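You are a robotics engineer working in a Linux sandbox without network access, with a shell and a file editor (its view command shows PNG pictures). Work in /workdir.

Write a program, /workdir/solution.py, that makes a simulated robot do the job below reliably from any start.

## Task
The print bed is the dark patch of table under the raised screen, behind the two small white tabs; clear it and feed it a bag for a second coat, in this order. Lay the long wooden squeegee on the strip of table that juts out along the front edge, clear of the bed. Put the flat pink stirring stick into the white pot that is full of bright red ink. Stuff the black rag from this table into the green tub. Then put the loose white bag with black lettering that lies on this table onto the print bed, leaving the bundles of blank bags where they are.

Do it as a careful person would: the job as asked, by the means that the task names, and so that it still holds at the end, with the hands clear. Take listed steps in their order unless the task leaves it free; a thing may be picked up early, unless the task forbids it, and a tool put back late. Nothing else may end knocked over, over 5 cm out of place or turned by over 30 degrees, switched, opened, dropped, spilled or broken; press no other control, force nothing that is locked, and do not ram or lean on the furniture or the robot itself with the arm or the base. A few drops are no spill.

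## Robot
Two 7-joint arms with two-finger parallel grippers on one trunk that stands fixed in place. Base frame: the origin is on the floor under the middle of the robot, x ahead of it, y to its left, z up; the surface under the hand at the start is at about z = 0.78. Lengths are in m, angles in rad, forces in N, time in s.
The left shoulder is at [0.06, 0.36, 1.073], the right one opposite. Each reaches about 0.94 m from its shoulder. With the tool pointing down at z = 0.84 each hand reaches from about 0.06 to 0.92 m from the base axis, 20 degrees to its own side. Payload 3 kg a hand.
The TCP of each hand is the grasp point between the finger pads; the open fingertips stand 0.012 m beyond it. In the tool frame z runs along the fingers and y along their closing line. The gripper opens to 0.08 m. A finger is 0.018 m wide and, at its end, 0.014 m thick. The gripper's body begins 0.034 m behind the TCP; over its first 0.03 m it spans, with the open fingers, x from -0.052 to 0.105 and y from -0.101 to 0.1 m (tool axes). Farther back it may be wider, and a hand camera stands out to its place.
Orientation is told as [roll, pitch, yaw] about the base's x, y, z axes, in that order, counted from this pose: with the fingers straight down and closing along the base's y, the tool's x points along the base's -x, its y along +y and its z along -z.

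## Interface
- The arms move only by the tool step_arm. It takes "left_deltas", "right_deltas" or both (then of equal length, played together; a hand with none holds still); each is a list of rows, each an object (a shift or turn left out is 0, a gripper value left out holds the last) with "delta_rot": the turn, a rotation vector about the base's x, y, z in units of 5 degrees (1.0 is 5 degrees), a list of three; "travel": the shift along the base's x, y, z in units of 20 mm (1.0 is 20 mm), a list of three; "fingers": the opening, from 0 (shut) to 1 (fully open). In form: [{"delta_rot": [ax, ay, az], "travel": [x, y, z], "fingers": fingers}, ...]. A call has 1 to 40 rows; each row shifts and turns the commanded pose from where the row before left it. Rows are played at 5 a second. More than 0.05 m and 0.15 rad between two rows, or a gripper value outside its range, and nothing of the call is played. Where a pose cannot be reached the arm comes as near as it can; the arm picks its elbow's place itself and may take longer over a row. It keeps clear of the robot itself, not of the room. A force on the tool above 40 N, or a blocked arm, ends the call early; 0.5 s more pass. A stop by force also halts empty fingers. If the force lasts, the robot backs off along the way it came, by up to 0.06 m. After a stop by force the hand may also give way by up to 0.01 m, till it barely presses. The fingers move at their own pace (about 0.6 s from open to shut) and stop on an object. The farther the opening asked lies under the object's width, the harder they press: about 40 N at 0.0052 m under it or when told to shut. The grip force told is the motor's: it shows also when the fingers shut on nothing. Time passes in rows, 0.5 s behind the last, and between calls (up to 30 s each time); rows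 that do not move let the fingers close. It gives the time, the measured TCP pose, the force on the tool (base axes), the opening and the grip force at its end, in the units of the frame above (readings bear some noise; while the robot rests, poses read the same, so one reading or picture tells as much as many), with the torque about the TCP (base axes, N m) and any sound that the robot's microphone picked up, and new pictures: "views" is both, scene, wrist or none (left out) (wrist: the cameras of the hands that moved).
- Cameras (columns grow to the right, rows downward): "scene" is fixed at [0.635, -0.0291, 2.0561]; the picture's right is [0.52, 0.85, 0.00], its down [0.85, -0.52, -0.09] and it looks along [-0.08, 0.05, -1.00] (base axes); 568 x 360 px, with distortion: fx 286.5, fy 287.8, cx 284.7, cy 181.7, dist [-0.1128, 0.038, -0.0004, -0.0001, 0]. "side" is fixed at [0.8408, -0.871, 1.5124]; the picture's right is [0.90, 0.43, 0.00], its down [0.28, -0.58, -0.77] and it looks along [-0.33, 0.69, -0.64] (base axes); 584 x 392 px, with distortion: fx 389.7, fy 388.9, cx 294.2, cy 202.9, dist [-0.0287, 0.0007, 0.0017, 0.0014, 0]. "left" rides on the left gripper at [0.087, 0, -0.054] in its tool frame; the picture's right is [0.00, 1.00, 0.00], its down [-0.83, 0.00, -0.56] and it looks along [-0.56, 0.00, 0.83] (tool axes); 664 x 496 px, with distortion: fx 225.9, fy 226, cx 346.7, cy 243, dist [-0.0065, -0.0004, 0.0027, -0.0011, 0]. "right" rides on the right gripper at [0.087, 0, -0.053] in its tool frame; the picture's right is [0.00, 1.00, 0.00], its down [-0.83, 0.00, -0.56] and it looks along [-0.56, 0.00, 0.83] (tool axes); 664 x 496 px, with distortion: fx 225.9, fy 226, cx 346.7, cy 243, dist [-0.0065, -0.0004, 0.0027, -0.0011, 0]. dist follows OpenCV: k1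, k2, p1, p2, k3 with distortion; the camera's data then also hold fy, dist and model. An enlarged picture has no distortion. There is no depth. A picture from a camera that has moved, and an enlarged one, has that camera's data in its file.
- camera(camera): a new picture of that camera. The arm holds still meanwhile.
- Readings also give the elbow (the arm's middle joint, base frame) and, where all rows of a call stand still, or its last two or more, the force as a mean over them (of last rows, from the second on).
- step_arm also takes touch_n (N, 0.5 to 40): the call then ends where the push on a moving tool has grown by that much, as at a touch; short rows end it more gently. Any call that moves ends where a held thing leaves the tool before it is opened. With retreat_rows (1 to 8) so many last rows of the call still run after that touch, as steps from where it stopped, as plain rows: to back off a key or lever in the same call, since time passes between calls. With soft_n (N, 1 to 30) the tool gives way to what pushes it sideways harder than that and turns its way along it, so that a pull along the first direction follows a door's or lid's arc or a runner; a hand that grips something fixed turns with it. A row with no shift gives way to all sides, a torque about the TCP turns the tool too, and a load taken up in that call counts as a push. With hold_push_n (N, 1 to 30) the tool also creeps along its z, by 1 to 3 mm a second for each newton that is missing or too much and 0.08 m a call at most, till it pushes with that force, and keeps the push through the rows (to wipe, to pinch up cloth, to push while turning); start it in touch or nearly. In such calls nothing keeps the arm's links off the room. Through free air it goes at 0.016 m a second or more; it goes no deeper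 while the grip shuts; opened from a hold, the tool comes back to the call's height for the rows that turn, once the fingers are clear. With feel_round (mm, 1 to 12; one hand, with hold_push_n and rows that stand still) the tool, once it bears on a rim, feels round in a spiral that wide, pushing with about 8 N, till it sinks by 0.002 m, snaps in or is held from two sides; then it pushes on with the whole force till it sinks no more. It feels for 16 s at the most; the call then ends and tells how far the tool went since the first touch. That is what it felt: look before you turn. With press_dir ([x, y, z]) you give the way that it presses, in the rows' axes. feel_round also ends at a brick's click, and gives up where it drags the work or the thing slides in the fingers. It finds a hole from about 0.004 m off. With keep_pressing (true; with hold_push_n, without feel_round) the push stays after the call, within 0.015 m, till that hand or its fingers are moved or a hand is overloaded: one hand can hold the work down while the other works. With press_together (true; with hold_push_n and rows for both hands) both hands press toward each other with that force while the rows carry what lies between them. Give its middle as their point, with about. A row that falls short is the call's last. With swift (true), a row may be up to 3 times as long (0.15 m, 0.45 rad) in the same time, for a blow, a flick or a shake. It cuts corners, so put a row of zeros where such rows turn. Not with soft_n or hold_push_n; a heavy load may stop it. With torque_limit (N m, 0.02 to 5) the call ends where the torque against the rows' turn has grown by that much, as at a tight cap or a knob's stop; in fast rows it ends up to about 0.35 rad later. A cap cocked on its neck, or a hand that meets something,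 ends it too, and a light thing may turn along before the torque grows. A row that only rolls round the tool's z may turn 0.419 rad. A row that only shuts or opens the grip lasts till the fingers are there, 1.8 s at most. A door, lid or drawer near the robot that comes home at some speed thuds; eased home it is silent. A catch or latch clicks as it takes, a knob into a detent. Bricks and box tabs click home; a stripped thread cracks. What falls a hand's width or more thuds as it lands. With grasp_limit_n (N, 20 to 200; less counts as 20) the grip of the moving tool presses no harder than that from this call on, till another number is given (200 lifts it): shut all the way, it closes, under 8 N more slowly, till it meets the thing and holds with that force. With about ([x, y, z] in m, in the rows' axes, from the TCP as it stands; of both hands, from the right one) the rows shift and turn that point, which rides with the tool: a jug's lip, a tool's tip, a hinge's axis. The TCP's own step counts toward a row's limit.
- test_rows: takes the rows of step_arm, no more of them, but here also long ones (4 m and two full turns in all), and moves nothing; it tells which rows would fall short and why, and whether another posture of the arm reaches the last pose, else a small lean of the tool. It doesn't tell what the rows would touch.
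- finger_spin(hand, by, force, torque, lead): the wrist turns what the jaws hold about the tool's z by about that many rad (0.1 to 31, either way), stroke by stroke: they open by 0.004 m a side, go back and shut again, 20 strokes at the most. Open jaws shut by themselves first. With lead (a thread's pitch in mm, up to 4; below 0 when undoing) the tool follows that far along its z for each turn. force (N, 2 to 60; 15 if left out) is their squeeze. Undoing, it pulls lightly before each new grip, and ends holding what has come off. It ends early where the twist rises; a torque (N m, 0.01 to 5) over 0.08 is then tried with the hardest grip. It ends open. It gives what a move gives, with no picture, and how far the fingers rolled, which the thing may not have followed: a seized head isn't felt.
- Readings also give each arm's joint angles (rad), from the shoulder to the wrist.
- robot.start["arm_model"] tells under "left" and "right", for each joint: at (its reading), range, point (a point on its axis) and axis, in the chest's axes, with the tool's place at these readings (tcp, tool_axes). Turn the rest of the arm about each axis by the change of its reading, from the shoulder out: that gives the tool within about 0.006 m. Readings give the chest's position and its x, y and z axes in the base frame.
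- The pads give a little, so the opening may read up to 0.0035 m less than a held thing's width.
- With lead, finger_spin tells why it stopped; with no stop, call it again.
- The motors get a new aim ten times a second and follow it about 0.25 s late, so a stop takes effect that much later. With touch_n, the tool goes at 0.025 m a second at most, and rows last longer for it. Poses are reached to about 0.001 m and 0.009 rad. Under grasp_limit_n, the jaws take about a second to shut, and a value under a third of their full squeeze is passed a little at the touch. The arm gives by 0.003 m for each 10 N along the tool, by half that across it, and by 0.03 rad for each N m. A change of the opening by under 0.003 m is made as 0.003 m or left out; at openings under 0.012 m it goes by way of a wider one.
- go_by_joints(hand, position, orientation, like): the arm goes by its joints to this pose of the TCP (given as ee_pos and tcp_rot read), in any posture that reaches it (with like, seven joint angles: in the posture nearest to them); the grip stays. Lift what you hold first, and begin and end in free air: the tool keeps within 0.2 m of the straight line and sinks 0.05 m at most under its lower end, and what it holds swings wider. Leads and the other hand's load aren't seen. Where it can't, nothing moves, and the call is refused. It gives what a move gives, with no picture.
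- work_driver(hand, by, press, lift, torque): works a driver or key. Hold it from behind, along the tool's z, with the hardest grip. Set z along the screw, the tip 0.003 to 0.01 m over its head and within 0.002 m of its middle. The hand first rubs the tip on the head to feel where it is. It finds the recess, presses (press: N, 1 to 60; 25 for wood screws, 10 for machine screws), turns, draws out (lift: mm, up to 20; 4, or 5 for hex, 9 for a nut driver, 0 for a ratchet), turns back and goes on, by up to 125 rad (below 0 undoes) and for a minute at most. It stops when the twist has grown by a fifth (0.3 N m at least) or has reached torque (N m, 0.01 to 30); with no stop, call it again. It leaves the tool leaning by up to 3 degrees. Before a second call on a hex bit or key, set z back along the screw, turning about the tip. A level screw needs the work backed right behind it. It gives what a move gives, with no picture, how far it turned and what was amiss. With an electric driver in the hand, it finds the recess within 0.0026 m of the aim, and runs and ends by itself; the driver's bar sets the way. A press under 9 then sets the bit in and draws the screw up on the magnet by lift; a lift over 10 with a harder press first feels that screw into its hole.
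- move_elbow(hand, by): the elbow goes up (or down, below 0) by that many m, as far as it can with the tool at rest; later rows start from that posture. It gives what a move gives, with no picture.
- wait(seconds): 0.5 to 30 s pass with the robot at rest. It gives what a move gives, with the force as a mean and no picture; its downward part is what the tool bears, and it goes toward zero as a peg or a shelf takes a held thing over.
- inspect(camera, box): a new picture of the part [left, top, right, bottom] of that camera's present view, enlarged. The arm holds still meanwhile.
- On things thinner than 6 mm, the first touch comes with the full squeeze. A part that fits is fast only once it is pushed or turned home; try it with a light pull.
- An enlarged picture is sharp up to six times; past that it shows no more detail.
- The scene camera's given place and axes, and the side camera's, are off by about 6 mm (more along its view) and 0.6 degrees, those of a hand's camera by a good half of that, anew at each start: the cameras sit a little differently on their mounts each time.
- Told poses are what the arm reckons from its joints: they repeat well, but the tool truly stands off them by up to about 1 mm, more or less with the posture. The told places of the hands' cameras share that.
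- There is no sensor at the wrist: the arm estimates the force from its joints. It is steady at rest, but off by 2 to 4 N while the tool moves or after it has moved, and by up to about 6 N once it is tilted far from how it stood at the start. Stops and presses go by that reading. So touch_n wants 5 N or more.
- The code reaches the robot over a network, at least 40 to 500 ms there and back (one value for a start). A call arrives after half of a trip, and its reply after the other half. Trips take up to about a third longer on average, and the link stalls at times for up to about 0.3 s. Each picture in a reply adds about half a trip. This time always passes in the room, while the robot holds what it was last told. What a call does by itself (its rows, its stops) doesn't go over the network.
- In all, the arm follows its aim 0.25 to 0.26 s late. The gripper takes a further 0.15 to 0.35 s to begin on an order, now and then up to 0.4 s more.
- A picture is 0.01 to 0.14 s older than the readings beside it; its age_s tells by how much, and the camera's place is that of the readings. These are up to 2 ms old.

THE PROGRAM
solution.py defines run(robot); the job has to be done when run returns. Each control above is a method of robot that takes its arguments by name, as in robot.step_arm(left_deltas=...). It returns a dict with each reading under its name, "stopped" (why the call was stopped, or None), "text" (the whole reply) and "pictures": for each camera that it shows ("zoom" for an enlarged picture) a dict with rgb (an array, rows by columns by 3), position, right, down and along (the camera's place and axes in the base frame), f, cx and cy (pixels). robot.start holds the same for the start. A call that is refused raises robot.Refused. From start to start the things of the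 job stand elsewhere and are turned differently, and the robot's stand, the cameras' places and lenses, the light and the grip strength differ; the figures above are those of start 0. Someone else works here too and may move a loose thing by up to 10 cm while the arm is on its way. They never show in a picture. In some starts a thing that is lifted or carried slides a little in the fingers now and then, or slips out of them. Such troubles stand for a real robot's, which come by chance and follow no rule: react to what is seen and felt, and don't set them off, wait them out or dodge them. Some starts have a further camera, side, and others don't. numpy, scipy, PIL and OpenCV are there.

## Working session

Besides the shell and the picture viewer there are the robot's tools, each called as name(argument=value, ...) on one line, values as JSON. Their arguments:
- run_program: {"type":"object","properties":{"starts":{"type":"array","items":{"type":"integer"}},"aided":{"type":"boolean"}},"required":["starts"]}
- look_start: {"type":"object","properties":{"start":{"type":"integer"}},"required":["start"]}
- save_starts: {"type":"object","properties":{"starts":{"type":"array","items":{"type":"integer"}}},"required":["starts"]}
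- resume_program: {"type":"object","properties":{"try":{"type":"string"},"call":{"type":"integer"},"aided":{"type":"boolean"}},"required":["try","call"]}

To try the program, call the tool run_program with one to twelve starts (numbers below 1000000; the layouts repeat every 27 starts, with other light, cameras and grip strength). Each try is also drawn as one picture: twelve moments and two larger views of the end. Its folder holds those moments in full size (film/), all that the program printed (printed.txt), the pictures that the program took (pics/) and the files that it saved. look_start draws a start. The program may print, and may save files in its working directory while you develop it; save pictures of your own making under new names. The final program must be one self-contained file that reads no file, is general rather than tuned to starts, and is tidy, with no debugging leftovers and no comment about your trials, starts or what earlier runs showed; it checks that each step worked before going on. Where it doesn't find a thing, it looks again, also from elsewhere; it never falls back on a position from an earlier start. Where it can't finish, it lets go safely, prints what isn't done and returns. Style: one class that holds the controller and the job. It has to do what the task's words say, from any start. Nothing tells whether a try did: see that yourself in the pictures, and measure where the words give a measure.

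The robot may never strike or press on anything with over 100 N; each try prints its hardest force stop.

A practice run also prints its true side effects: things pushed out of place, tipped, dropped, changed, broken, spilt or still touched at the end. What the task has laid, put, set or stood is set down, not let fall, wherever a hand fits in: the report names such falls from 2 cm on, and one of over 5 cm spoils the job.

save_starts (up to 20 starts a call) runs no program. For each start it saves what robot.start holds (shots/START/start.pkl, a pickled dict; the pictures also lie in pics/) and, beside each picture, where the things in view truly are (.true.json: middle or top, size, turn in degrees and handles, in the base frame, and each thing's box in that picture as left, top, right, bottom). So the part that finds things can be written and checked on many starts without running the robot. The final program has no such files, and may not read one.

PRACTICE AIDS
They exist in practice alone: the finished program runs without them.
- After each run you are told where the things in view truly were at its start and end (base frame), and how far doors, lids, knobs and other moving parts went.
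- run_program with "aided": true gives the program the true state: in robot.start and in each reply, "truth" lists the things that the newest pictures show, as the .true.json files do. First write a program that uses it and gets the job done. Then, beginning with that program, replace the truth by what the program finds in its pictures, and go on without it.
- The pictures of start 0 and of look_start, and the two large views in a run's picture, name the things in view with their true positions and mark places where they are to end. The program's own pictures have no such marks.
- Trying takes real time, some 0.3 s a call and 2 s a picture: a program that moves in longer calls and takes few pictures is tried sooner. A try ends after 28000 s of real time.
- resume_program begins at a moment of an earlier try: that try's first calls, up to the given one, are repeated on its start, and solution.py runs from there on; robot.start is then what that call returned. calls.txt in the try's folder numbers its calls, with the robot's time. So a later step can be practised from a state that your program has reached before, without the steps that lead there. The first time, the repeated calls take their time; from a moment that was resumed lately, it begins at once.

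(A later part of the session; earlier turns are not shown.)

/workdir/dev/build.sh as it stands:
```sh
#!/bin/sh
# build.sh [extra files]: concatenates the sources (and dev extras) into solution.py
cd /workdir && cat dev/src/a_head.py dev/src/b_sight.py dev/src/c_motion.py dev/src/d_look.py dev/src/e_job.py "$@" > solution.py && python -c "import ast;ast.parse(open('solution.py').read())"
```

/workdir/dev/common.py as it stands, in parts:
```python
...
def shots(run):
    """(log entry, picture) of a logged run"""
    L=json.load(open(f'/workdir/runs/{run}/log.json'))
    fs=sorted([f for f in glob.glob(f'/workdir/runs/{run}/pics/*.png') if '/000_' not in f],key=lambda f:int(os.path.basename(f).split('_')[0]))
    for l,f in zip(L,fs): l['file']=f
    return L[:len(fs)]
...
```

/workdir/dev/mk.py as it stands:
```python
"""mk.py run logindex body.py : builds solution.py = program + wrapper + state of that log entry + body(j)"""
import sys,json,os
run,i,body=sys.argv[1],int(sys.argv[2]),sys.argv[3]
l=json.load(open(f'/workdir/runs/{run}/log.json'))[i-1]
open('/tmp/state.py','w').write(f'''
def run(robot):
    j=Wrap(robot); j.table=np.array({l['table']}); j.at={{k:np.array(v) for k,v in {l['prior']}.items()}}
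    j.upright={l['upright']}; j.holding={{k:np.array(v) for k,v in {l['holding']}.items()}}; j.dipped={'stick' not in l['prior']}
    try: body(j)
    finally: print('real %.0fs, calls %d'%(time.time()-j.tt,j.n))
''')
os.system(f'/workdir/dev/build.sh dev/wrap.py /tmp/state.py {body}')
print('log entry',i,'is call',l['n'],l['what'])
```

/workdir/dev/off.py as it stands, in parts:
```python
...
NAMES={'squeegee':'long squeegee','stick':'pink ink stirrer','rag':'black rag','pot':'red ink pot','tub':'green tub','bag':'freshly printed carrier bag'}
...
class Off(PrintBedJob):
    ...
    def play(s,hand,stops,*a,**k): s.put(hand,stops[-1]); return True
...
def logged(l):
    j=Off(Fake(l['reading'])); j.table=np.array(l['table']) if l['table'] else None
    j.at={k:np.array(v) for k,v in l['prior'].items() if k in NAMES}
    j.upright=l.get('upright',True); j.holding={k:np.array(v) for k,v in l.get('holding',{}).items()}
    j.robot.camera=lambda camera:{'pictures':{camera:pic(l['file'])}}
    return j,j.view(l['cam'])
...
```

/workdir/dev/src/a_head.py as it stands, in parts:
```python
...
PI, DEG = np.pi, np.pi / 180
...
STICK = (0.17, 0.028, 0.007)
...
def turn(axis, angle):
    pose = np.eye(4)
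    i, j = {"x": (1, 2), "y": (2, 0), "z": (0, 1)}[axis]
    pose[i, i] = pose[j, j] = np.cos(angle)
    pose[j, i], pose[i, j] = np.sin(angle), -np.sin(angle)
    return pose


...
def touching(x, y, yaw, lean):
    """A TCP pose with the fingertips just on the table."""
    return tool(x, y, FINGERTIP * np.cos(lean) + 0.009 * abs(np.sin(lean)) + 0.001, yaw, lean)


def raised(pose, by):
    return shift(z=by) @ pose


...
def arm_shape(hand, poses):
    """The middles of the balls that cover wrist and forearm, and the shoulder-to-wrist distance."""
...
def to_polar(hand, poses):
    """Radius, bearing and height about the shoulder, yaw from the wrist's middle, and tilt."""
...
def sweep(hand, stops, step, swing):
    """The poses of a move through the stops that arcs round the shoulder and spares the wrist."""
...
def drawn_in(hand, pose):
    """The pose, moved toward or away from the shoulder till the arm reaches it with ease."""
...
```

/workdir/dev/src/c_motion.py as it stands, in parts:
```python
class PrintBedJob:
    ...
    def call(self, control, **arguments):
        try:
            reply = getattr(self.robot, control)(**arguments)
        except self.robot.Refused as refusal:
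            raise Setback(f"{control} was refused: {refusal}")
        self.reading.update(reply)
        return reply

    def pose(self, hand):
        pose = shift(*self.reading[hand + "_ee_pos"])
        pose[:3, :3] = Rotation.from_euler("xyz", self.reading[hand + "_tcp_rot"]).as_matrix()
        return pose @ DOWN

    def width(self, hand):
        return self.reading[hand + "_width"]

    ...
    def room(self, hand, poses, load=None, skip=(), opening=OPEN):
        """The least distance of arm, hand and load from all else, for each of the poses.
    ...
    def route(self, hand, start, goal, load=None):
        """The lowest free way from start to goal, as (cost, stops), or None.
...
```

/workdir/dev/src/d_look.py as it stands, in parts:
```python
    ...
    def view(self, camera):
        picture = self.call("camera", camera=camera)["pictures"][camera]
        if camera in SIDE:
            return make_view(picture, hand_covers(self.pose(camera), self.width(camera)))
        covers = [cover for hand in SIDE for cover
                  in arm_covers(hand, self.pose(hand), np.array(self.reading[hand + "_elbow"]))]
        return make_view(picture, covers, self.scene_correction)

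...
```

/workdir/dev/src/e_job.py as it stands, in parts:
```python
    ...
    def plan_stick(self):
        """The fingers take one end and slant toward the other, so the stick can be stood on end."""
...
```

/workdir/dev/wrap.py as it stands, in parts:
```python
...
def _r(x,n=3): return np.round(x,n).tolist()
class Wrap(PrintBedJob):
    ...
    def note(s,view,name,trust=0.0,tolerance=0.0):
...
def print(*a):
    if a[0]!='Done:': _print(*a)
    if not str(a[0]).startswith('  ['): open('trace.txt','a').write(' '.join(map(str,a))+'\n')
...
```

run_program(starts=[51,41,42,43,44,45,46,47], aided=true)

```text
start 51: the program ran to its end; ended at 290 s after 136 calls; force stops 0; side effects: none; picture: runs/026_start51/film.png
truly, at the start (base frame, m): long squeegee middle [0.532, -0.229, 0.821], turned -3.0 degrees; table front strip top [0.325, -0.645, 0.78], turned -90.0 degrees; pink ink stirrer middle [0.933, -0.186, 0.783], turned 47.0 degrees; red ink pot middle [0.379, 0.05, 0.828], turned 82.0 degrees; black rag middle [0.709, -0.382, 0.789], its own corners [[0.641, -0.434, 0.78], [0.773, -0.439, 0.78], [0.78, -0.317, 0.78], [0.628, -0.318, 0.784]], 72% lying open; green tub middle [0.377, -0.467, 0.835], turned 163.0 degrees; freshly printed carrier bag middle [0.713, 0.363, 0.812], its own corners [[0.742, 0.705, 0.819], [0.391, 0.28, 0.78], [0.681, 0.03, 0.78], [1.033, 0.445, 0.782]], 100% lying open; print bed top [0.742, -0.193, 0.78], turned -90.0 degrees; lid middle [0.727, -0.616, 1.008], turned 4.0 degrees; large thinner bottle middle [0.727, -0.616, 0.896], turned 4.0 degrees; green ink pot middle [0.625, -0.65, 0.828], turned -50.0 degrees
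truly, at the end (base frame, m): long squeegee middle [0.319, -0.198, 0.79], turned -92.0 degrees; table front strip top [0.325, -0.645, 0.78], turned -90.0 degrees; pink ink stirrer middle [0.363, 0.041, 0.854], turned 30.0 degrees; red ink pot middle [0.379, 0.05, 0.828], turned 82.0 degrees; black rag middle [0.38, -0.463, 0.802], its own corners [[0.32, -0.48, 0.813], [0.345, -0.495, 0.784], [0.407, -0.51, 0.784], [0.393, -0.446, 0.784]], 26% lying open; green tub middle [0.377, -0.467, 0.835], turned 163.0 degrees; freshly printed carrier bag middle [0.744, -0.205, 0.78], its own corners [[0.538, 0.07, 0.78], [0.55, -0.49, 0.78], [0.949, -0.481, 0.78], [0.938, 0.079, 0.78]], 100% lying open; print bed top [0.742, -0.193, 0.78], turned -90.0 degrees
truly, parts that move: printing screen turns from 0 (shut) to 100 (open) degrees: 100 at the start, 100 to 100 on the way, 100 at the end
  [7 14s 33s] thought 8.5s before step_arm
  [115 232s 575s] note#23 right bag   moved 0.061 179 BIG err [-0.001, -0.057] -179.1 at [-0.027, 0.368, -89.48]
putting the bag onto the print bed: no arm can get at the bag where it lies
real 768s, cpu 44s, calls 136, pictures 28, t 290

start 41: the program ran to its end; ended at 313 s after 118 calls; force stops 0; side effects: none; picture: runs/026_start41/film.png
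truly, at the start (base frame, m): long squeegee middle [0.746, -0.128, 0.821], turned 6.0 degrees; table front strip top [0.375, -0.545, 0.78], turned -90.0 degrees; pink ink stirrer middle [0.861, 0.074, 0.783], turned 30.0 degrees; red ink pot middle [0.361, -0.007, 0.828], turned 11.0 degrees; black rag middle [0.759, -0.282, 0.789], its own corners [[0.691, -0.334, 0.78], [0.823, -0.339, 0.78], [0.83, -0.217, 0.78], [0.678, -0.218, 0.784]], 72% lying open; green tub middle [0.364, -0.316, 0.835], turned 64.0 degrees; freshly printed carrier bag middle [0.763, 0.463, 0.812], its own corners [[0.792, 0.805, 0.819], [0.441, 0.38, 0.78], [0.731, 0.13, 0.78], [1.083, 0.545, 0.782]], 100% lying open; print bed top [0.792, -0.093, 0.78], turned -90.0 degrees
truly, at the end (base frame, m): long squeegee middle [0.368, -0.722, 0.79], turned 90.0 degrees; table front strip top [0.375, -0.545, 0.78], turned -90.0 degrees; pink ink stirrer middle [0.344, 0.001, 0.854], turned -26.0 degrees; red ink pot middle [0.36, -0.007, 0.828], turned 11.0 degrees; black rag middle [0.364, -0.323, 0.809], its own corners [[0.322, -0.36, 0.837], [0.418, -0.339, 0.819], [0.406, -0.286, 0.784], [0.332, -0.296, 0.785]], 24% lying open; green tub middle [0.364, -0.316, 0.835], turned 64.0 degrees; freshly printed carrier bag middle [0.791, -0.102, 0.78], its own corners [[0.593, 0.179, 0.78], [0.589, -0.38, 0.78], [0.989, -0.383, 0.78], [0.993, 0.177, 0.78]], 100% lying open; print bed top [0.792, -0.093, 0.78], turned -90.0 degrees
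truly, parts that move: printing screen turns from 0 (shut) to 100 (open) degrees: 100 at the start, 100 to 100 on the way, 100 at the end
  [9 22s 61s] thought 15.8s before test_rows
  [31 89s 162s] thought 4.4s before step_arm
real 848s, cpu 39s, calls 118, pictures 23, t 312

start 42: the program ran to its end; ended at 310 s after 119 calls; force stops 0; side effects: none; picture: runs/026_start42/film.png
truly, at the start (base frame, m): long squeegee middle [0.676, 0.148, 0.821], turned -1.0 degrees; table front strip top [0.325, -0.445, 0.78], turned -90.0 degrees; pink ink stirrer middle [0.924, 0.14, 0.783], turned 26.0 degrees; red ink pot middle [0.454, 0.075, 0.828], turned 79.0 degrees; black rag middle [0.709, -0.182, 0.789], its own corners [[0.64, -0.234, 0.78], [0.773, -0.239, 0.78], [0.78, -0.118, 0.78], [0.628, -0.118, 0.784]], 72% lying open; green tub middle [0.347, -0.222, 0.835], turned -134.0 degrees; freshly printed carrier bag middle [0.713, 0.563, 0.812], its own corners [[0.742, 0.905, 0.819], [0.391, 0.48, 0.78], [0.681, 0.23, 0.78], [1.033, 0.645, 0.782]], 100% lying open; print bed top [0.742, 0.007, 0.78], turned -90.0 degrees; lid middle [0.727, -0.416, 1.008], turned 4.0 degrees; large thinner bottle middle [0.727, -0.416, 0.896], turned 4.0 degrees
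truly, at the end (base frame, m): long squeegee middle [0.324, 0.055, 0.79], turned -89.0 degrees; table front strip top [0.325, -0.445, 0.78], turned -90.0 degrees; pink ink stirrer middle [0.439, 0.086, 0.854], turned -37.0 degrees; red ink pot middle [0.454, 0.075, 0.828], turned 79.0 degrees; black rag middle [0.335, -0.236, 0.812], its own corners [[0.374, -0.261, 0.789], [0.393, -0.234, 0.784], [0.334, -0.163, 0.83], [0.303, -0.244, 0.865]], 25% lying open; green tub middle [0.347, -0.222, 0.835], turned -134.0 degrees; freshly printed carrier bag middle [0.743, 0.011, 0.78], its own corners [[0.544, 0.292, 0.78], [0.542, -0.268, 0.78], [0.941, -0.27, 0.78], [0.944, 0.29, 0.78]], 100% lying open; print bed top [0.742, 0.007, 0.78], turned -90.0 degrees
truly, parts that move: printing screen turns from 0 (shut) to 100 (open) degrees: 100 at the start, 100 to 100 on the way, 100 at the end; right wing screw turns from 0 (shut) to 180 (open) degrees: -0 at the start, -0 to -0 on the way, -0 at the end
  [9 22s 61s] thought 15.3s before test_rows
  [106 269s 675s] note#20 left bag   moved 0.035 6 BIG err [-0.005, 0.001] 0.6 at [-0.031, 0.418, 86.934]
real 852s, cpu 38s, calls 119, pictures 23, t 309

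start 43: the program ran to its end; ended at 450 s after 189 calls; force stops 0; side effects: none; picture: runs/026_start43/film.png
truly, at the start (base frame, m): long squeegee middle [0.75, -0.201, 0.821], turned 13.0 degrees; table front strip top [0.375, -0.595, 0.78], turned -90.0 degrees; pink ink stirrer middle [0.819, -0.02, 0.783], turned -49.0 degrees; red ink pot middle [0.381, -0.011, 0.828], turned -180.0 degrees; black rag middle [0.759, -0.332, 0.789], its own corners [[0.69, -0.384, 0.78], [0.823, -0.389, 0.78], [0.83, -0.268, 0.78], [0.678, -0.268, 0.784]], 72% lying open; green tub middle [0.389, -0.657, 0.835], turned 135.0 degrees; freshly printed carrier bag middle [0.763, 0.413, 0.812], its own corners [[0.792, 0.755, 0.819], [0.441, 0.33, 0.78], [0.731, 0.08, 0.78], [1.083, 0.495, 0.782]], 100% lying open; print bed top [0.792, -0.143, 0.78], turned -90.0 degrees; lid middle [0.777, -0.566, 1.008], turned 4.0 degrees; green ink pot middle [0.675, -0.6, 0.828], turned -50.0 degrees; large thinner bottle middle [0.777, -0.566, 0.896], turned 4.0 degrees; black ink pot middle [0.58, -0.745, 0.823], turned 30.0 degrees
truly, at the end (base frame, m): long squeegee middle [0.364, -0.292, 0.79], turned 92.0 degrees; table front strip top [0.375, -0.595, 0.78], turned -90.0 degrees; pink ink stirrer middle [0.359, -0.009, 0.854], turned -7.0 degrees; red ink pot middle [0.377, -0.011, 0.828], turned -178.0 degrees; black rag middle [0.4, -0.658, 0.803], its own corners [[0.364, -0.681, 0.789], [0.443, -0.649, 0.791], [0.41, -0.606, 0.804], [0.345, -0.625, 0.796]], 26% lying open; green tub middle [0.389, -0.657, 0.835], turned 135.0 degrees; freshly printed carrier bag middle [0.787, -0.143, 0.78], its own corners [[0.585, 0.135, 0.78], [0.589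, -0.422, 0.78], [0.989, -0.422, 0.78], [0.985, 0.138, 0.78]], 100% lying open; print bed top [0.792, -0.143, 0.78], turned -90.0 degrees
truly, parts that move: printing screen turns from 0 (shut) to 100 (open) degrees: 100 at the start, 100 to 100 on the way, 100 at the end; middle wing screw turns from 0 (shut) to 180 (open) degrees: -0 at the start, -0 to -0 on the way, -0 at the end; right wing screw turns from 0 (shut) to 180 (open) degrees: -0 at the start, -0 to -0 on the way, -0 at the end; left wing screw turns from 0 (shut) to 180 (open) degrees: -0 at the start, -0 to -0 on the way, -0 at the end
  [7 15s 30s] thought 6.4s before test_rows
  [30 65s 109s] thought 5.4s before step_arm
  [44 97s 150s] STOP stopped in row 3 (left hand): the held thing left the tool; the commanded pose is now the measured one
  [44 97s 150s] MOVE FAILED left 0.001 0.002 goal [0.785, -0.429, -0.218, -2.788, 0.0, 0.526] span 0.618 q [-0.098, 0.976, 0.604, 1.524, -0.503, 0.34, -3.396] t: 97.2 | left_ee_pos: [0.7739, 0.0342, 0.855] | left_tcp_rot: [0.0, 0.524, 2.281] | left_force: [1.3
putting the stick into the red ink: what the left hand held has slipped out of it
  [53 116s 176s] thought 4.0s before step_arm
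putting the stick into the red ink: there is no free way for the left hand
  [69 156s 227s] thought 4.9s before step_arm
putting the stick into the red ink: there is no free way for the left hand
putting the stick into the red ink: there is no free way for the left hand
  [130 301s 491s] thought 4.2s before step_arm
real 989s, cpu 54s, calls 189, pictures 37, t 450

start 44: the program ran to its end; ended at 282 s after 123 calls; force stops 0; side effects: none; picture: runs/026_start44/film.png
truly, at the start (base frame, m): long squeegee middle [0.566, -0.09, 0.821], turned -146.0 degrees; table front strip top [0.325, -0.645, 0.78], turned -90.0 degrees; pink ink stirrer middle [0.937, -0.115, 0.783], turned -157.0 degrees; red ink pot middle [0.334, 0.011, 0.828], turned -147.0 degrees; black rag middle [0.709, -0.382, 0.789], its own corners [[0.64, -0.434, 0.78], [0.773, -0.439, 0.78], [0.78, -0.318, 0.78], [0.628, -0.318, 0.784]], 72% lying open; green tub middle [0.453, -0.406, 0.835], turned -98.0 degrees; freshly printed carrier bag middle [0.713, 0.363, 0.812], its own corners [[0.742, 0.705, 0.819], [0.391, 0.28, 0.78], [0.681, 0.03, 0.78], [1.033, 0.445, 0.782]], 100% lying open; print bed top [0.742, -0.193, 0.78], turned -90.0 degrees; lid middle [0.727, -0.616, 1.008], turned 4.0 degrees
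truly, at the end (base frame, m): long squeegee middle [0.286, -0.226, 0.79], turned -92.0 degrees; table front strip top [0.325, -0.645, 0.78], turned -90.0 degrees; pink ink stirrer middle [0.318, 0.002, 0.854], turned -148.0 degrees; red ink pot middle [0.333, 0.011, 0.828], turned -147.0 degrees; black rag middle [0.453, -0.403, 0.816], its own corners [[0.399, -0.42, 0.788], [0.475, -0.453, 0.784], [0.509, -0.4, 0.784], [0.485, -0.376, 0.784]], 27% lying open; green tub middle [0.453, -0.406, 0.835], turned -98.0 degrees; freshly printed carrier bag middle [0.75, -0.189, 0.78], its own corners [[0.543, 0.086, 0.78], [0.558, -0.473, 0.78], [0.957, -0.464, 0.78], [0.943, 0.096, 0.78]], 100% lying open; print bed top [0.742, -0.193, 0.78], turned -90.0 degrees
truly, parts that move: printing screen turns from 0 (shut) to 100 (open) degrees: 100 at the start, 100 to 100 on the way, 100 at the end
  [9 20s 42s] thought 10.0s before step_arm
real 786s, cpu 33s, calls 123, pictures 24, t 282

start 45: the program ran to its end; ended at 291 s after 140 calls; force stops 0; side effects: none; picture: runs/026_start45/film.png
truly, at the start (base frame, m): long squeegee middle [0.58, -0.074, 0.822], turned 126.0 degrees; table front strip top [0.325, -0.595, 0.78], turned -90.0 degrees; pink ink stirrer middle [0.818, -0.069, 0.783], turned 36.0 degrees; red ink pot middle [0.324, -0.138, 0.828], turned -51.0 degrees; black rag middle [0.709, -0.332, 0.789], its own corners [[0.64, -0.384, 0.78], [0.773, -0.389, 0.78], [0.78, -0.268, 0.78], [0.628, -0.268, 0.784]], 72% lying open; green tub middle [0.42, -0.413, 0.835], turned 150.0 degrees; freshly printed carrier bag middle [0.713, 0.413, 0.812], its own corners [[0.742, 0.755, 0.819], [0.391, 0.33, 0.78], [0.681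, 0.08, 0.78], [1.033, 0.495, 0.782]], 100% lying open; print bed top [0.742, -0.143, 0.78], turned -90.0 degrees; lid middle [0.727, -0.566, 1.008], turned 4.0 degrees; large thinner bottle middle [0.727, -0.566, 0.896], turned 4.0 degrees
truly, at the end (base frame, m): long squeegee middle [0.33, -0.734, 0.79], turned 90.0 degrees; table front strip top [0.325, -0.595, 0.78], turned -90.0 degrees; pink ink stirrer middle [0.309, -0.148, 0.854], turned 32.0 degrees; red ink pot middle [0.324, -0.138, 0.828], turned -51.0 degrees; black rag middle [0.415, -0.413, 0.813], its own corners [[0.36, -0.402, 0.844], [0.425, -0.468, 0.784], [0.461, -0.41, 0.784], [0.421, -0.389, 0.784]], 25% lying open; green tub middle [0.42, -0.413, 0.835], turned 150.0 degrees; freshly printed carrier bag middle [0.742, -0.15, 0.781], its own corners [[0.539, 0.127, 0.78], [0.549, -0.433, 0.78], [0.945, -0.428, 0.78], [0.939, 0.132, 0.78]], 100% lying open; print bed top [0.742, -0.143, 0.78], turned -90.0 degrees
truly, parts that move: printing screen turns from 0 (shut) to 100 (open) degrees: 100 at the start, 100 to 100 on the way, 100 at the end; left wing screw turns from 0 (shut) to 180 (open) degrees: -0 at the start, -0 to -0 on the way, -0 at the end; middle wing screw turns from 0 (shut) to 180 (open) degrees: -0 at the start, -0 to -0 on the way, -0 at the end; right wing screw turns from 0 (shut) to 180 (open) degrees: -0 at the start, -0 to -0 on the way, -0 at the end
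  [9 19s 53s] thought 12.8s before test_rows
  [15 39s 76s] note#6 right pot   moved 0.036 0 BIG err [0.002, 0.035]
  [23 58s 110s] note#8 scene pot   moved 0.038 0 BIG err [-0.003, -0.002]
  [47 98s 171s] STOP stopped in row 3 (right hand): the held thing left the tool; the commanded pose is now the measured one
  [47 98s 171s] MOVE FAILED right 0.000 0.002 goal [0.747, 0.348, -0.218, 2.64, 0.0, 0.522] span 0.576 q [-0.045, 0.796, 0.396, 1.745, -0.346, 0.168, -3.276] t: 98.5 | left_ee_pos: [0.2712, 0.6003, 1.2397] | left_tcp_rot: [0.0, -0.002, -0.45] | left_force: [-0
putting the stick into the red ink: what the right hand held has slipped out of it
  [56 116s 202s] thought 4.5s before test_rows
real 795s, cpu 41s, calls 140, pictures 28, t 291

start 46: the program ran to its end; ended at 271 s after 126 calls; force stops 0; side effects: none; picture: runs/026_start46/film.png
truly, at the start (base frame, m): long squeegee middle [0.725, -0.229, 0.821], turned -2.0 degrees; table front strip top [0.375, -0.595, 0.78], turned -90.0 degrees; pink ink stirrer middle [0.761, -0.081, 0.783], turned -60.0 degrees; red ink pot middle [0.485, -0.044, 0.828], turned 171.0 degrees; black rag middle [0.759, -0.332, 0.789], its own corners [[0.69, -0.384, 0.78], [0.823, -0.389, 0.78], [0.83, -0.268, 0.78], [0.678, -0.268, 0.784]], 72% lying open; green tub middle [0.391, -0.6, 0.835], turned -64.0 degrees; freshly printed carrier bag middle [0.763, 0.413, 0.812], its own corners [[0.792, 0.755, 0.819], [0.441, 0.33, 0.78], [0.731, 0.08, 0.78], [1.083, 0.495, 0.782]], 100% lying open; print bed top [0.792, -0.143, 0.78], turned -90.0 degrees; lid middle [0.777, -0.566, 1.008], turned 4.0 degrees; large thinner bottle middle [0.777, -0.566, 0.896], turned 4.0 degrees; green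 ink pot middle [0.675, -0.6, 0.828], turned -50.0 degrees
truly, at the end (base frame, m): long squeegee middle [0.377, -0.284, 0.79], turned 89.0 degrees; table front strip top [0.375, -0.595, 0.78], turned -90.0 degrees; pink ink stirrer middle [0.466, -0.046, 0.854], turned 6.0 degrees; red ink pot middle [0.484, -0.044, 0.828], turned 171.0 degrees; black rag middle [0.39, -0.605, 0.805], its own corners [[0.384, -0.638, 0.787], [0.393, -0.572, 0.784], [0.354, -0.589, 0.79], [0.351, -0.591, 0.784]], 29% lying open; green tub middle [0.391, -0.6, 0.835], turned -64.0 degrees; freshly printed carrier bag middle [0.798, -0.143, 0.78], its own corners [[0.596, 0.135, 0.78], [0.601, -0.424, 0.78], [1.0, -0.421, 0.78], [0.996, 0.138, 0.78]], 100% lying open; print bed top [0.792, -0.143, 0.78], turned -90.0 degrees
truly, parts that move: printing screen turns from 0 (shut) to 100 (open) degrees: 100 at the start, 100 to 100 on the way, 100 at the end
  [9 20s 49s] thought 8.9s before test_rows
  [32 70s 126s] thought 4.1s before test_rows
  [38 80s 140s] note#11 right stick   moved 0.061 2 BIG err [0.001, 0.001] -0.9
real 818s, cpu 39s, calls 126, pictures 27, t 271

start 47: the program ran to its end; ended at 356 s after 167 calls; force stops 0; side effects: none; picture: runs/026_start47/film.png
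truly, at the start (base frame, m): long squeegee middle [0.542, -0.035, 0.821], turned 32.0 degrees; table front strip top [0.325, -0.545, 0.78], turned -90.0 degrees; pink ink stirrer middle [0.831, 0.028, 0.783], turned 29.0 degrees; red ink pot middle [0.287, 0.057, 0.828], turned 169.0 degrees; black rag middle [0.709, -0.282, 0.789], its own corners [[0.641, -0.334, 0.78], [0.773, -0.339, 0.78], [0.78, -0.217, 0.78], [0.628, -0.218, 0.784]], 72% lying open; green tub middle [0.307, -0.31, 0.835], turned -169.0 degrees; freshly printed carrier bag middle [0.713, 0.463, 0.812], its own corners [[0.742, 0.805, 0.819], [0.391, 0.38, 0.78], [0.681, 0.13, 0.78], [1.033, 0.545, 0.782]], 100% lying open; print bed top [0.742, -0.093, 0.78], turned -90.0 degrees; lid middle [0.727, -0.516, 1.008], turned 4.0 degrees; large thinner bottle middle [0.727, -0.516, 0.896], turned 4.0 degrees; green ink pot middle [0.625, -0.55, 0.828], turned -50.0 degrees; red tool tin middle [0.85, -0.503, 0.865], turned -85.0 degrees
truly, at the end (base frame, m): long squeegee middle [0.294, -0.638, 0.79], turned 90.0 degrees; table front strip top [0.325, -0.545, 0.78], turned -90.0 degrees; pink ink stirrer middle [0.274, 0.044, 0.854], turned 47.0 degrees; red ink pot middle [0.287, 0.057, 0.828], turned 169.0 degrees; black rag middle [0.304, -0.312, 0.812], its own corners [[0.269, -0.268, 0.793], [0.278, -0.365, 0.841], [0.33, -0.344, 0.784], [0.298, -0.275, 0.788]], 31% lying open; green tub middle [0.307, -0.31, 0.835], turned -169.0 degrees; freshly printed carrier bag middle [0.749, -0.091, 0.78], its own corners [[0.544, 0.185, 0.78], [0.555, -0.374, 0.78], [0.955, -0.367, 0.78], [0.944, 0.193, 0.78]], 100% lying open; print bed top [0.742, -0.093, 0.78], turned -90.0 degrees
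truly, parts that move: printing screen turns from 0 (shut) to 100 (open) degrees: 100 at the start, 100 to 100 on the way, 100 at the end; middle wing screw turns from 0 (shut) to 180 (open) degrees: -0 at the start, -0 to -0 on the way, -0 at the end; right wing screw turns from 0 (shut) to 180 (open) degrees: -0 at the start, -0 to -0 on the way, -0 at the end
  [9 18s 43s] thought 11.9s before test_rows
  [31 68s 127s] thought 5.0s before test_rows
  [46 94s 164s] STOP stopped in row 6 (right hand): the held thing left the tool; the commanded pose is now the measured one
  [46 94s 164s] MOVE FAILED right 0.361 0.876 goal [0.492, 1.059, -0.026, 2.081, -0.004, -0.665] span 0.577 q [0.295, 0.621, 0.377, 1.709, -0.34, 0.677, -2.894] t: 94.3 | left_ee_pos: [0.2701, 0.5999, 1.2405] | left_tcp_rot: [-0.003, -0.002, -0.452] | left_for
putting the stick into the red ink: what the right hand held has slipped out of it
  [58 121s 203s] thought 4.3s before test_rows
  [71 146s 236s] STOP stopped in row 4 (right hand): the held thing left the tool; the commanded pose is now the measured one
  [71 146s 236s] MOVE FAILED right 0.001 0.000 goal [0.715, 0.57, -0.217, 2.117, 0.002, 0.523] span 0.544 q [0.735, 0.67, -0.194, 1.894, -0.255, 0.084, -2.613] t: 145.7 | left_ee_pos: [0.27, 0.5996, 1.2397] | left_tcp_rot: [-0.004, -0.003, -0.446] | left_force
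putting the stick into the red ink: what the right hand held has slipped out of it
real 887s, cpu 48s, calls 167, pictures 32, t 356
```

```bash
cd /workdir; grep -n "" runs/026_start43/trace.txt | sed -n 22,90p | cut -c1-200; for s in 51 41 42 43 44 45 46 47; do echo $s; grep -B1 "take stick" runs/026_start$s/trace.txt | cut -c1-100; done
```

```text
22:  [33 76s 119s] plan stick left [0.78, -2.76] -> [0.44, -1.97]  4.6s
23:  [36 82s 130s] note#10 left stick   moved 0.003 1 err [0.001, 0.0] -0.2
24:  [38 85s 133s] note#11 left stick   moved 0.002 0 err [-0.001, 0.002] -0.2
25:  [41 92s 142s] feel short 0.0071 z 0.7950 F [0.3, -1.3, -1.0]
26:  [43 96s 147s] take stick 0.018 0.7951
27:  [44 97s 150s] STOP stopped in row 3 (left hand): the held thing left the tool; the commanded pose is now the measured one
28:  [44 97s 150s] MOVE FAILED left 0.001 0.002 goal [0.785, -0.429, -0.218, -2.788, 0.0, 0.526] span 0.618 q [-0.098, 0.976, 0.604, 1.524, -0.503, 0.34, -3.396] t: 97.2 | left_ee_pos: [0.7739, 0.0342
29:putting the stick into the red ink: what the left hand held has slipped out of it
30:  [46 101s 154s] joints left [-0.106, 0.653, 0.578, 1.674, -0.155, 0.443, -3.587]
31:  [50 113s 166s] joints right [0.536, -0.298, 0.031, 1.77, 0.059, 2.066, 0.127]
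32:  [51 113s 168s] note#12 right pot   moved 0.006 0 err [-0.002, -0.003]
33:  [51 113s 168s] stick in pot? False
34:  [53 116s 172s] note#13 right stick   err [-0.003, -0.0] 1.0
35:  [53 116s 176s] thought 4.0s before step_arm
36:  [55 126s 186s] joints right [-0.733, -0.745, -0.082, 2.302, -0.051, 1.581, -1.246]
37:  [56 126s 186s] plan stick left [0.78, 0.34] -> [0.45, 1.16]  3.8s
38:  [59 135s 196s] joints left [0.7, 0.911, -0.148, 1.047, -0.286, 1.045, -1.873]
39:  [60 135s 197s] note#14 left stick   moved 0.003 1 err [-0.002, 0.003] 0.2
40:putting the stick into the red ink: there is no free way for the left hand
41:  [63 147s 210s] joints left [-0.775, -0.742, -0.047, 2.306, -0.037, 1.576, -1.253]
42:  [66 154s 217s] joints right [0.475, 0.106, 0.075, 1.318, 0.052, 2.314, 0.126]
43:  [67 154s 219s] note#15 right pot   moved 0.000 0 err [-0.002, -0.003]
44:  [67 154s 219s] stick in pot? False
45:  [69 156s 223s] note#16 right stick   err [-0.002, 0.001] 1.3
46:  [69 156s 227s] thought 4.9s before step_arm
47:  [71 167s 242s] joints right [-0.777, -0.745, -0.051, 2.307, -0.035, 1.576, -1.267]
48:  [72 167s 242s] plan stick left [0.78, 0.35] -> [0.45, 1.16]  4.6s
49:  [75 176s 255s] joints left [0.702, 0.915, -0.154, 1.037, -0.274, 1.052, -1.881]
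50:  [76 176s 257s] note#17 left stick   moved 0.003 1 err [-0.001, 0.003] 0.2
51:putting the stick into the red ink: there is no free way for the left hand
52:  [79 188s 269s] joints left [-0.778, -0.742, -0.047, 2.302, -0.03, 1.576, -1.265]
53:  [82 194s 275s] joints right [0.543, -0.281, 0.017, 1.754, 0.052, 2.07, 0.12]
54:  [83 194s 276s] note#18 right pot   moved 0.000 0 err [-0.002, -0.002]
55:  [83 194s 276s] stick in pot? False
56:  [85 198s 282s] note#19 right stick   err [-0.003, -0.0] 1.2
57:  [87 209s 297s] joints right [-0.773, -0.742, -0.054, 2.309, -0.031, 1.574, -1.262]
58:  [88 209s 298s] plan stick left [0.78, 0.34] -> [0.45, 1.16]  3.6s
59:  [91 220s 308s] joints left [0.698, 0.915, -0.148, 1.042, -0.286, 1.04, -1.864]
60:  [92 220s 309s] note#20 left stick   moved 0.003 1 err [-0.002, 0.003] 0.2
61:putting the stick into the red ink: there is no free way for the left hand
62:  [95 231s 321s] joints left [-0.778, -0.749, -0.047, 2.313, -0.035, 1.571, -1.267]
63:  [98 237s 328s] joints right [0.546, -0.279, 0.016, 1.752, 0.056, 2.07, 0.127]
64:  [99 237s 329s] note#21 right pot   moved 0.000 0 err [-0.002, -0.003]
65:  [99 237s 329s] stick in pot? False
66:  [101 240s 333s] note#22 right stick   err [-0.003, 0.001] 1.0
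67:  [103 250s 349s] joints right [-0.775, -0.747, -0.049, 2.309, -0.03, 1.574, -1.267]
68:  [104 250s 350s] plan stick left [0.78, 0.34] -> [0.45, 1.16]  3.5s
69:  [107 259s 359s] joints left [0.703, 0.902, -0.159, 1.063, -0.274, 1.028, -1.876]
70:  [108 259s 361s] note#23 left stick   moved 0.003 1 err [-0.001, 0.003] 0.2
71:  [110 264s 368s] note#24 left stick   moved 0.004 0 err [-0.004, -0.0] -0.1
72:  [112 265s 371s] note#25 left stick   moved 0.000 0 err [-0.004, 0.0] 0.0
73:  [115 272s 377s] feel short 0.0075 z 0.7945 F [0.1, 0.1, -1.7]
74:  [117 274s 380s] take stick 0.0181 0.7946
75:  [122 280s 394s] note#26 left pot   moved 0.002 0 err [-0.003, -0.004]
76:  [122 280s 394s] stick in hand changed 0.024 0.00 err [0.005, -0.006, -0.02] (was [-0.001, 0.001, 0.002]) tilt 68 vs 68
77:  [125 294s 432s] feel short 0.0025 z 0.9424 F [0.1, 1.1, -1.7]
78:  [130 301s 487s] note#27 left pot   moved 0.000 0 err [0.0, -0.004]
79:  [130 301s 487s] stick in pot? True
80:Done: putting the stick into the red ink
81:  [130 301s 491s] thought 4.2s before step_arm
82:  [132 313s 502s] joints left [-0.654, -0.749, -0.127, 2.302, -0.086, 1.587, -1.199]
83:  [133 313s 503s] plan rag right [0.68, -0.88] -> [0.44, 0.23]  4.2s
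84:  [136 320s 509s] joints right [0.026, 0.642, 0.01, 1.393, 0.009, 1.309, 0.087]
85:  [137 320s 511s] note#28 right rag   moved 0.001 0 err [-0.019, -0.001]
86:  [139 322s 514s] note#29 right rag   moved 0.001 0 err [-0.019, 0.0]
87:  [142 330s 532s] feel short 0.0080 z 0.7940 F [-0.4, -0.7, 0.5]
88:  [144 336s 559s] take rag 0.003 0.7941
89:  [149 346s 605s] note#30 right tub   moved 0.007 0 err [-0.009, -0.002]
90:  [151 354s 651s] feel short 0.0019 z 0.8649 F [0.1, 1.6, 1.0]
51
  [45 103s 155s] feel short 0.0070 z 0.7948 F [0.3, 0.6, 0.1]
  [47 105s 158s] take stick 0.0178 0.7958
41
  [43 119s 199s] feel short 0.0072 z 0.7951 F [0.9, 0.3, 0.5]
  [45 122s 204s] take stick 0.0176 0.7957
42
  [45 126s 202s] feel short 0.0069 z 0.7949 F [-1.8, 1.5, -1.7]
  [47 129s 207s] take stick 0.0182 0.7951
43
  [41 92s 142s] feel short 0.0071 z 0.7950 F [0.3, -1.3, -1.0]
  [43 96s 147s] take stick 0.018 0.7951
--
  [115 272s 377s] feel short 0.0075 z 0.7945 F [0.1, 0.1, -1.7]
  [117 274s 380s] take stick 0.0181 0.7946
44
  [48 113s 170s] feel short 0.0058 z 0.7937 F [-1.4, -1.0, 0.8]
  [50 116s 173s] take stick 0.0275 0.7937
45
  [44 95s 167s] feel short 0.0074 z 0.7953 F [-0.4, 1.3, 0.2]
  [46 97s 169s] take stick 0.0182 0.7955
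--
  [66 136s 231s] feel short 0.0076 z 0.7955 F [1.1, 0.8, -0.7]
  [68 139s 235s] take stick 0.0182 0.7964
46
  [47 95s 165s] feel short 0.0072 z 0.7950 F [-0.6, -0.4, 1.9]
  [49 98s 168s] take stick 0.0179 0.7959
47
  [40 88s 154s] feel short 0.0082 z 0.7961 F [1.8, -1.1, 2.4]
  [42 90s 156s] take stick 0.018 0.7961
--
  [68 142s 230s] feel short 0.0080 z 0.7958 F [0.8, -1.3, 2.2]
  [70 144s 233s] take stick 0.018 0.7963
--
  [93 195s 307s] feel short 0.0082 z 0.7961 F [2.4, -0.7, 1.6]
  [95 198s 310s] take stick 0.018 0.7966
```

```bash
cd /workdir; cat > dev/x6.py <<'E'
def body(j):
    h='left' if j.width('left')<.05 else 'right'
    def show(tag):
        j.view(h); x=j.now.get(NAMES['stick'])
        rel=None if x is None else _r(np.linalg.inv(j.pose(h))@(*x['centre'],1),4)[:3]
        print(tag,'t',j.reading['t'],'w',j.width(h),'F',j.reading[h+'_gripper_force'],'z',_r(j.pose(h)[2,3],4),rel,x and (x['tilt'],x['centre']))
    show('held')
    for k in range(8):
        j.play(h,[raised(j.pose(h),.008)],.004,.1); show('up')
    j.play(h,[raised(j.pose(h),.04)],.02,.1); show('up')
    for k in range(2):
        j.call('step_arm',swift=True,**{h+'_deltas':[{'travel':[0,0,z]} for z in (4,0,-4,0,4,0,-4,0)]}); show('shaken')
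E
python dev/mk.py 026_start43 11 dev/x6.py; cd dev; cat > /tmp/d43.py <<'E'
import sys; sys.path.insert(0,'/workdir/dev')
from off import *
l=shots('026_start43')[13]; j,v=logged(l); j.note(v,'stick'); h='left'
c=j.plan_stick(); print(c[0])
j,v=logged(l); j.note(v,'stick')
start=j.pose(h); goal=drawn_in(h,raised(c[1],.05))
print(np.round(to_polar(h,np.array([start,goal])),3))
P=sweep(h,[start,goal],.03,.15); print(np.round(arm_shape(h,P)[1],3),np.round(j.room(h,P),3))
E
python /tmp/d43.py; python s1.py stick 2 664 026_start43:26
```

```text
log entry 11 is call 38 pot_stick/approach/approach/glance/view
left
[[ 0.807 -0.544 -0.118 -1.288 -0.009  0.398]
 [ 0.778 -0.422 -0.227 -2.821 -0.     0.524]]
[0.689 0.673 0.659 0.646 0.635 0.626 0.619 0.614 0.612 0.611 0.613] [0.165 0.149 0.135 0.122 0.11  0.099 0.088 0.077 0.067 0.058 0.051]
```

resume_program(try="026_start43", call=43, aided=true)

```text
start 43: the program ran to its end; ended at 118 s after 23 calls; force stops 0; side effects: none; picture: runs/027_start43/film.png
truly, at the start (base frame, m): long squeegee middle [0.75, -0.201, 0.821], turned 13.0 degrees; table front strip top [0.375, -0.595, 0.78], turned -90.0 degrees; pink ink stirrer middle [0.819, -0.02, 0.783], turned -49.0 degrees; red ink pot middle [0.381, -0.011, 0.828], turned -180.0 degrees; black rag middle [0.759, -0.332, 0.789], its own corners [[0.69, -0.384, 0.78], [0.823, -0.389, 0.78], [0.83, -0.268, 0.78], [0.678, -0.268, 0.784]], 72% lying open; green tub middle [0.389, -0.657, 0.835], turned 135.0 degrees; freshly printed carrier bag middle [0.763, 0.413, 0.812], its own corners [[0.792, 0.755, 0.819], [0.441, 0.33, 0.78], [0.731, 0.08, 0.78], [1.083, 0.495, 0.782]], 100% lying open; print bed top [0.792, -0.143, 0.78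], turned -90.0 degrees; lid middle [0.777, -0.566, 1.008], turned 4.0 degrees; green ink pot middle [0.675, -0.6, 0.828], turned -50.0 degrees; large thinner bottle middle [0.777, -0.566, 0.896], turned 4.0 degrees; black ink pot middle [0.58, -0.745, 0.823], turned 30.0 degrees
truly, at the end (base frame, m): long squeegee middle [0.364, -0.292, 0.79], turned 92.0 degrees; table front strip top [0.375, -0.595, 0.78], turned -90.0 degrees; pink ink stirrer middle [0.817, -0.016, 0.783], turned -50.0 degrees; red ink pot middle [0.381, -0.011, 0.828], turned -180.0 degrees; black rag middle [0.759, -0.332, 0.789], its own corners [[0.69, -0.384, 0.78], [0.823, -0.389, 0.78], [0.83, -0.268, 0.78], [0.678, -0.268, 0.784]], 72% lying open; green tub middle [0.389, -0.657, 0.835], turned 135.0 degrees; freshly printed carrier bag middle [0.763, 0.413, 0.812], its own corners [[0.792, 0.755, 0.819], [0.441, 0.33, 0.78], [0.731, 0.08, 0.78], [1.083, 0.495, 0.782]], 100% lying open; print bed top [0.792, -0.143, 0.78], turned -90.0 degrees; left wing screw middle [1.168, -0.08, 0.834], turned to -0.0 degrees (shut 0.0, open 180.0)
truly, parts that move: printing screen turns from 0 (shut) to 100 (open) degrees: 100 at the start, 100 to 100 on the way, 100 at the end; middle wing screw turns from 0 (shut) to 180 (open) degrees: -0 at the start, -0 to -0 on the way, -0 at the end; right wing screw turns from 0 (shut) to 180 (open) degrees: -0 at the start, -0 to -0 on the way, -0 at the end; left wing screw turns from 0 (shut) to 180 (open) degrees: -0 at the start, -0 to -0 on the way, -0 at the end
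held t 95.7 w 0.018 F 26.0 z 0.7951 [0.055, -0.0007, 0.0447] (0, [0.82, -0.019, 0.784])
up t 97.5 w 0.018 F 26.2 z 0.8033 [0.0552, -0.0006, 0.045] (0, [0.82, -0.019, 0.792])
up t 99.2 w 0.018 F 26.0 z 0.8113 [0.0555, -0.0014, 0.0451] (0, [0.821, -0.019, 0.8])
up t 101.0 w 0.018 F 26.2 z 0.8192 [0.0553, -0.0006, 0.0449] (0, [0.82, -0.019, 0.808])
up t 102.9 w 0.018 F 25.6 z 0.8276 [0.0551, -0.0007, 0.0452] (0, [0.82, -0.019, 0.816])
  [10 105s 12s] STOP stopped in row 3 (left hand): the held thing left the tool; the commanded pose is now the measured one
up t 104.7 w 0.0 F 19.1 z 0.8361 [0.0304, -0.0006, 0.079] (0, [0.817, -0.016, 0.783])
up t 106.5 w 0.0 F 18.5 z 0.8441 [0.0265, -0.0008, 0.0858] (0, [0.817, -0.016, 0.783])
up t 108.2 w 0.0 F 18.5 z 0.8525 [0.0221, -0.0008, 0.0931] (0, [0.817, -0.016, 0.783])
up t 110.0 w 0.0 F 18.6 z 0.8606 [0.0184, -0.0008, 0.1002] (0, [0.817, -0.016, 0.783])
up t 111.8 w 0.0 F 18.8 z 0.9008 [-0.0017, -0.0002, 0.135] (0, [0.817, -0.016, 0.783])
shaken t 114.6 w 0.0 F 18.9 z 0.9006 [-0.002, -0.0005, 0.1347] (0, [0.817, -0.016, 0.783])
shaken t 117.4 w 0.0 F 18.6 z 0.9006 [-0.0019, -0.0004, 0.1348] (0, [0.817, -0.016, 0.783])
real 26s, calls 23
```

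View /workdir/out/m.png

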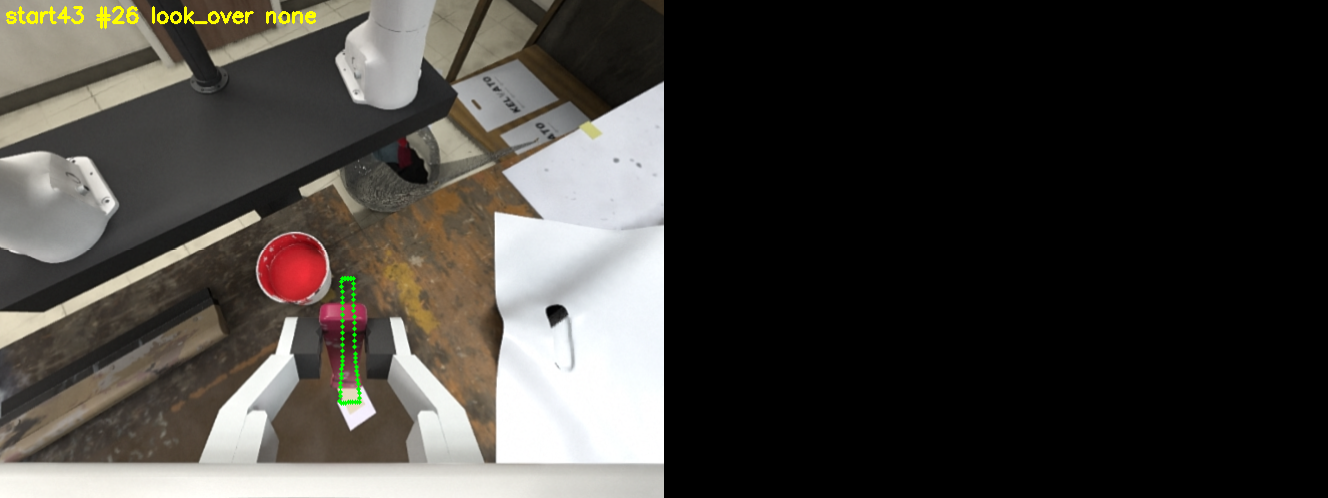

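```bash
cd /workdir/dev; cat > /tmp/d43.py <<'E'
import sys; sys.path.insert(0,'/workdir/dev')
from off import *
l=shots('026_start43')[13]; j,v=logged(l); j.note(v,'stick'); h='left'
for end in (0,PI):
    g=j.at['stick']@turn("z", end) @ touching(.017 - STICK[0] / 2, 0, 0, -16 * DEG)
    start=j.pose(h); goal=drawn_in(h,raised(g,.05))
    print(np.round(to_polar(h,np.array([start,goal])),3))
    P=sweep(h,[start,goal],.03,.15); print(np.round(arm_shape(h,P)[1],3),np.round(j.room(h,P),3), j.route(h,start,goal) is not None)
E
python /tmp/d43.py; python s1.py bag 2 664 026_start51:22,23; cp ../out/m.png ../out/m2.png; python s1.py pot 2 664 026_start45:6,7; grep -n "bag" ../runs/026_start51/trace.txt | cut -c1-200
```

```text
[[ 0.807 -0.544 -0.118 -1.288 -0.009  0.398]
 [ 0.778 -0.422 -0.228  0.32   0.    -0.279]]
[0.689 0.698 0.706 0.711 0.714 0.714 0.712 0.707 0.7   0.691 0.68  0.668
 0.656 0.644] [0.165 0.158 0.146 0.134 0.123 0.113 0.104 0.096 0.088 0.079 0.071 0.063
 0.057 0.051] False
[[ 0.807 -0.544 -0.118 -1.288 -0.009  0.398]
 [ 0.726 -0.49  -0.228 -2.753  0.    -0.279]]
[0.689 0.678 0.67  0.666 0.665 0.666 0.67  0.675 0.68  0.686 0.691 0.694] [0.165 0.153 0.142 0.13  0.119 0.108 0.097 0.086 0.075 0.065 0.054 0.044] True
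6:  [7 14s 28s] note#4 right bag   err [-0.002, -0.015] -0.7 at [-0.032, 0.554, 49.429]
51:  [95 184s 412s] plan bag left [0.41, -2.3] -> [0.64, -1.2] spot [-0.233, 0.135] open 0.00 len 0.30 lean 0 1.1s
53:  [99 192s 422s] note#20 left bag   moved 0.011 0 err [0.005, -0.006] -0.7 at [-0.025, 0.563, 49.433]
57:  [110 221s 558s] plan bag right [0.78, 0.23] -> [0.68, 0.79] spot [-0.163, -0.0] open 0.08 len 0.43 lean 0 0.9s
58:  [113 227s 567s] note#22 right bag   moved 0.006 1 err [-0.005, 0.004] -0.1 at [-0.031, 0.43, 89.466]
59:  [115 232s 575s] note#23 right bag   moved 0.061 179 BIG err [-0.001, -0.057] -179.1 at [-0.027, 0.368, -89.48]
60:putting the bag onto the print bed: no arm can get at the bag where it lies
61:  [119 246s 595s] note#24 right bag   err [-0.01, -0.011] 0.6 at [-0.036, 0.415, 90.159]
62:  [120 246s 600s] plan bag right [0.76, 0.22] -> [0.68, 0.79] spot [-0.163, 0.0] open 0.08 len 0.42 lean 0 1.0s
65:  [124 257s 611s] note#25 right bag   moved 0.015 0 err [-0.004, 0.003] 0.2 at [-0.03, 0.429, 89.789]
68:  [134 284s 757s] note#27 right bag   moved 0.011 1 err [0.008, 0.007] 0.1 at [0.011, 0.005, 91.384]
69:Done: putting the bag onto the print bed
```

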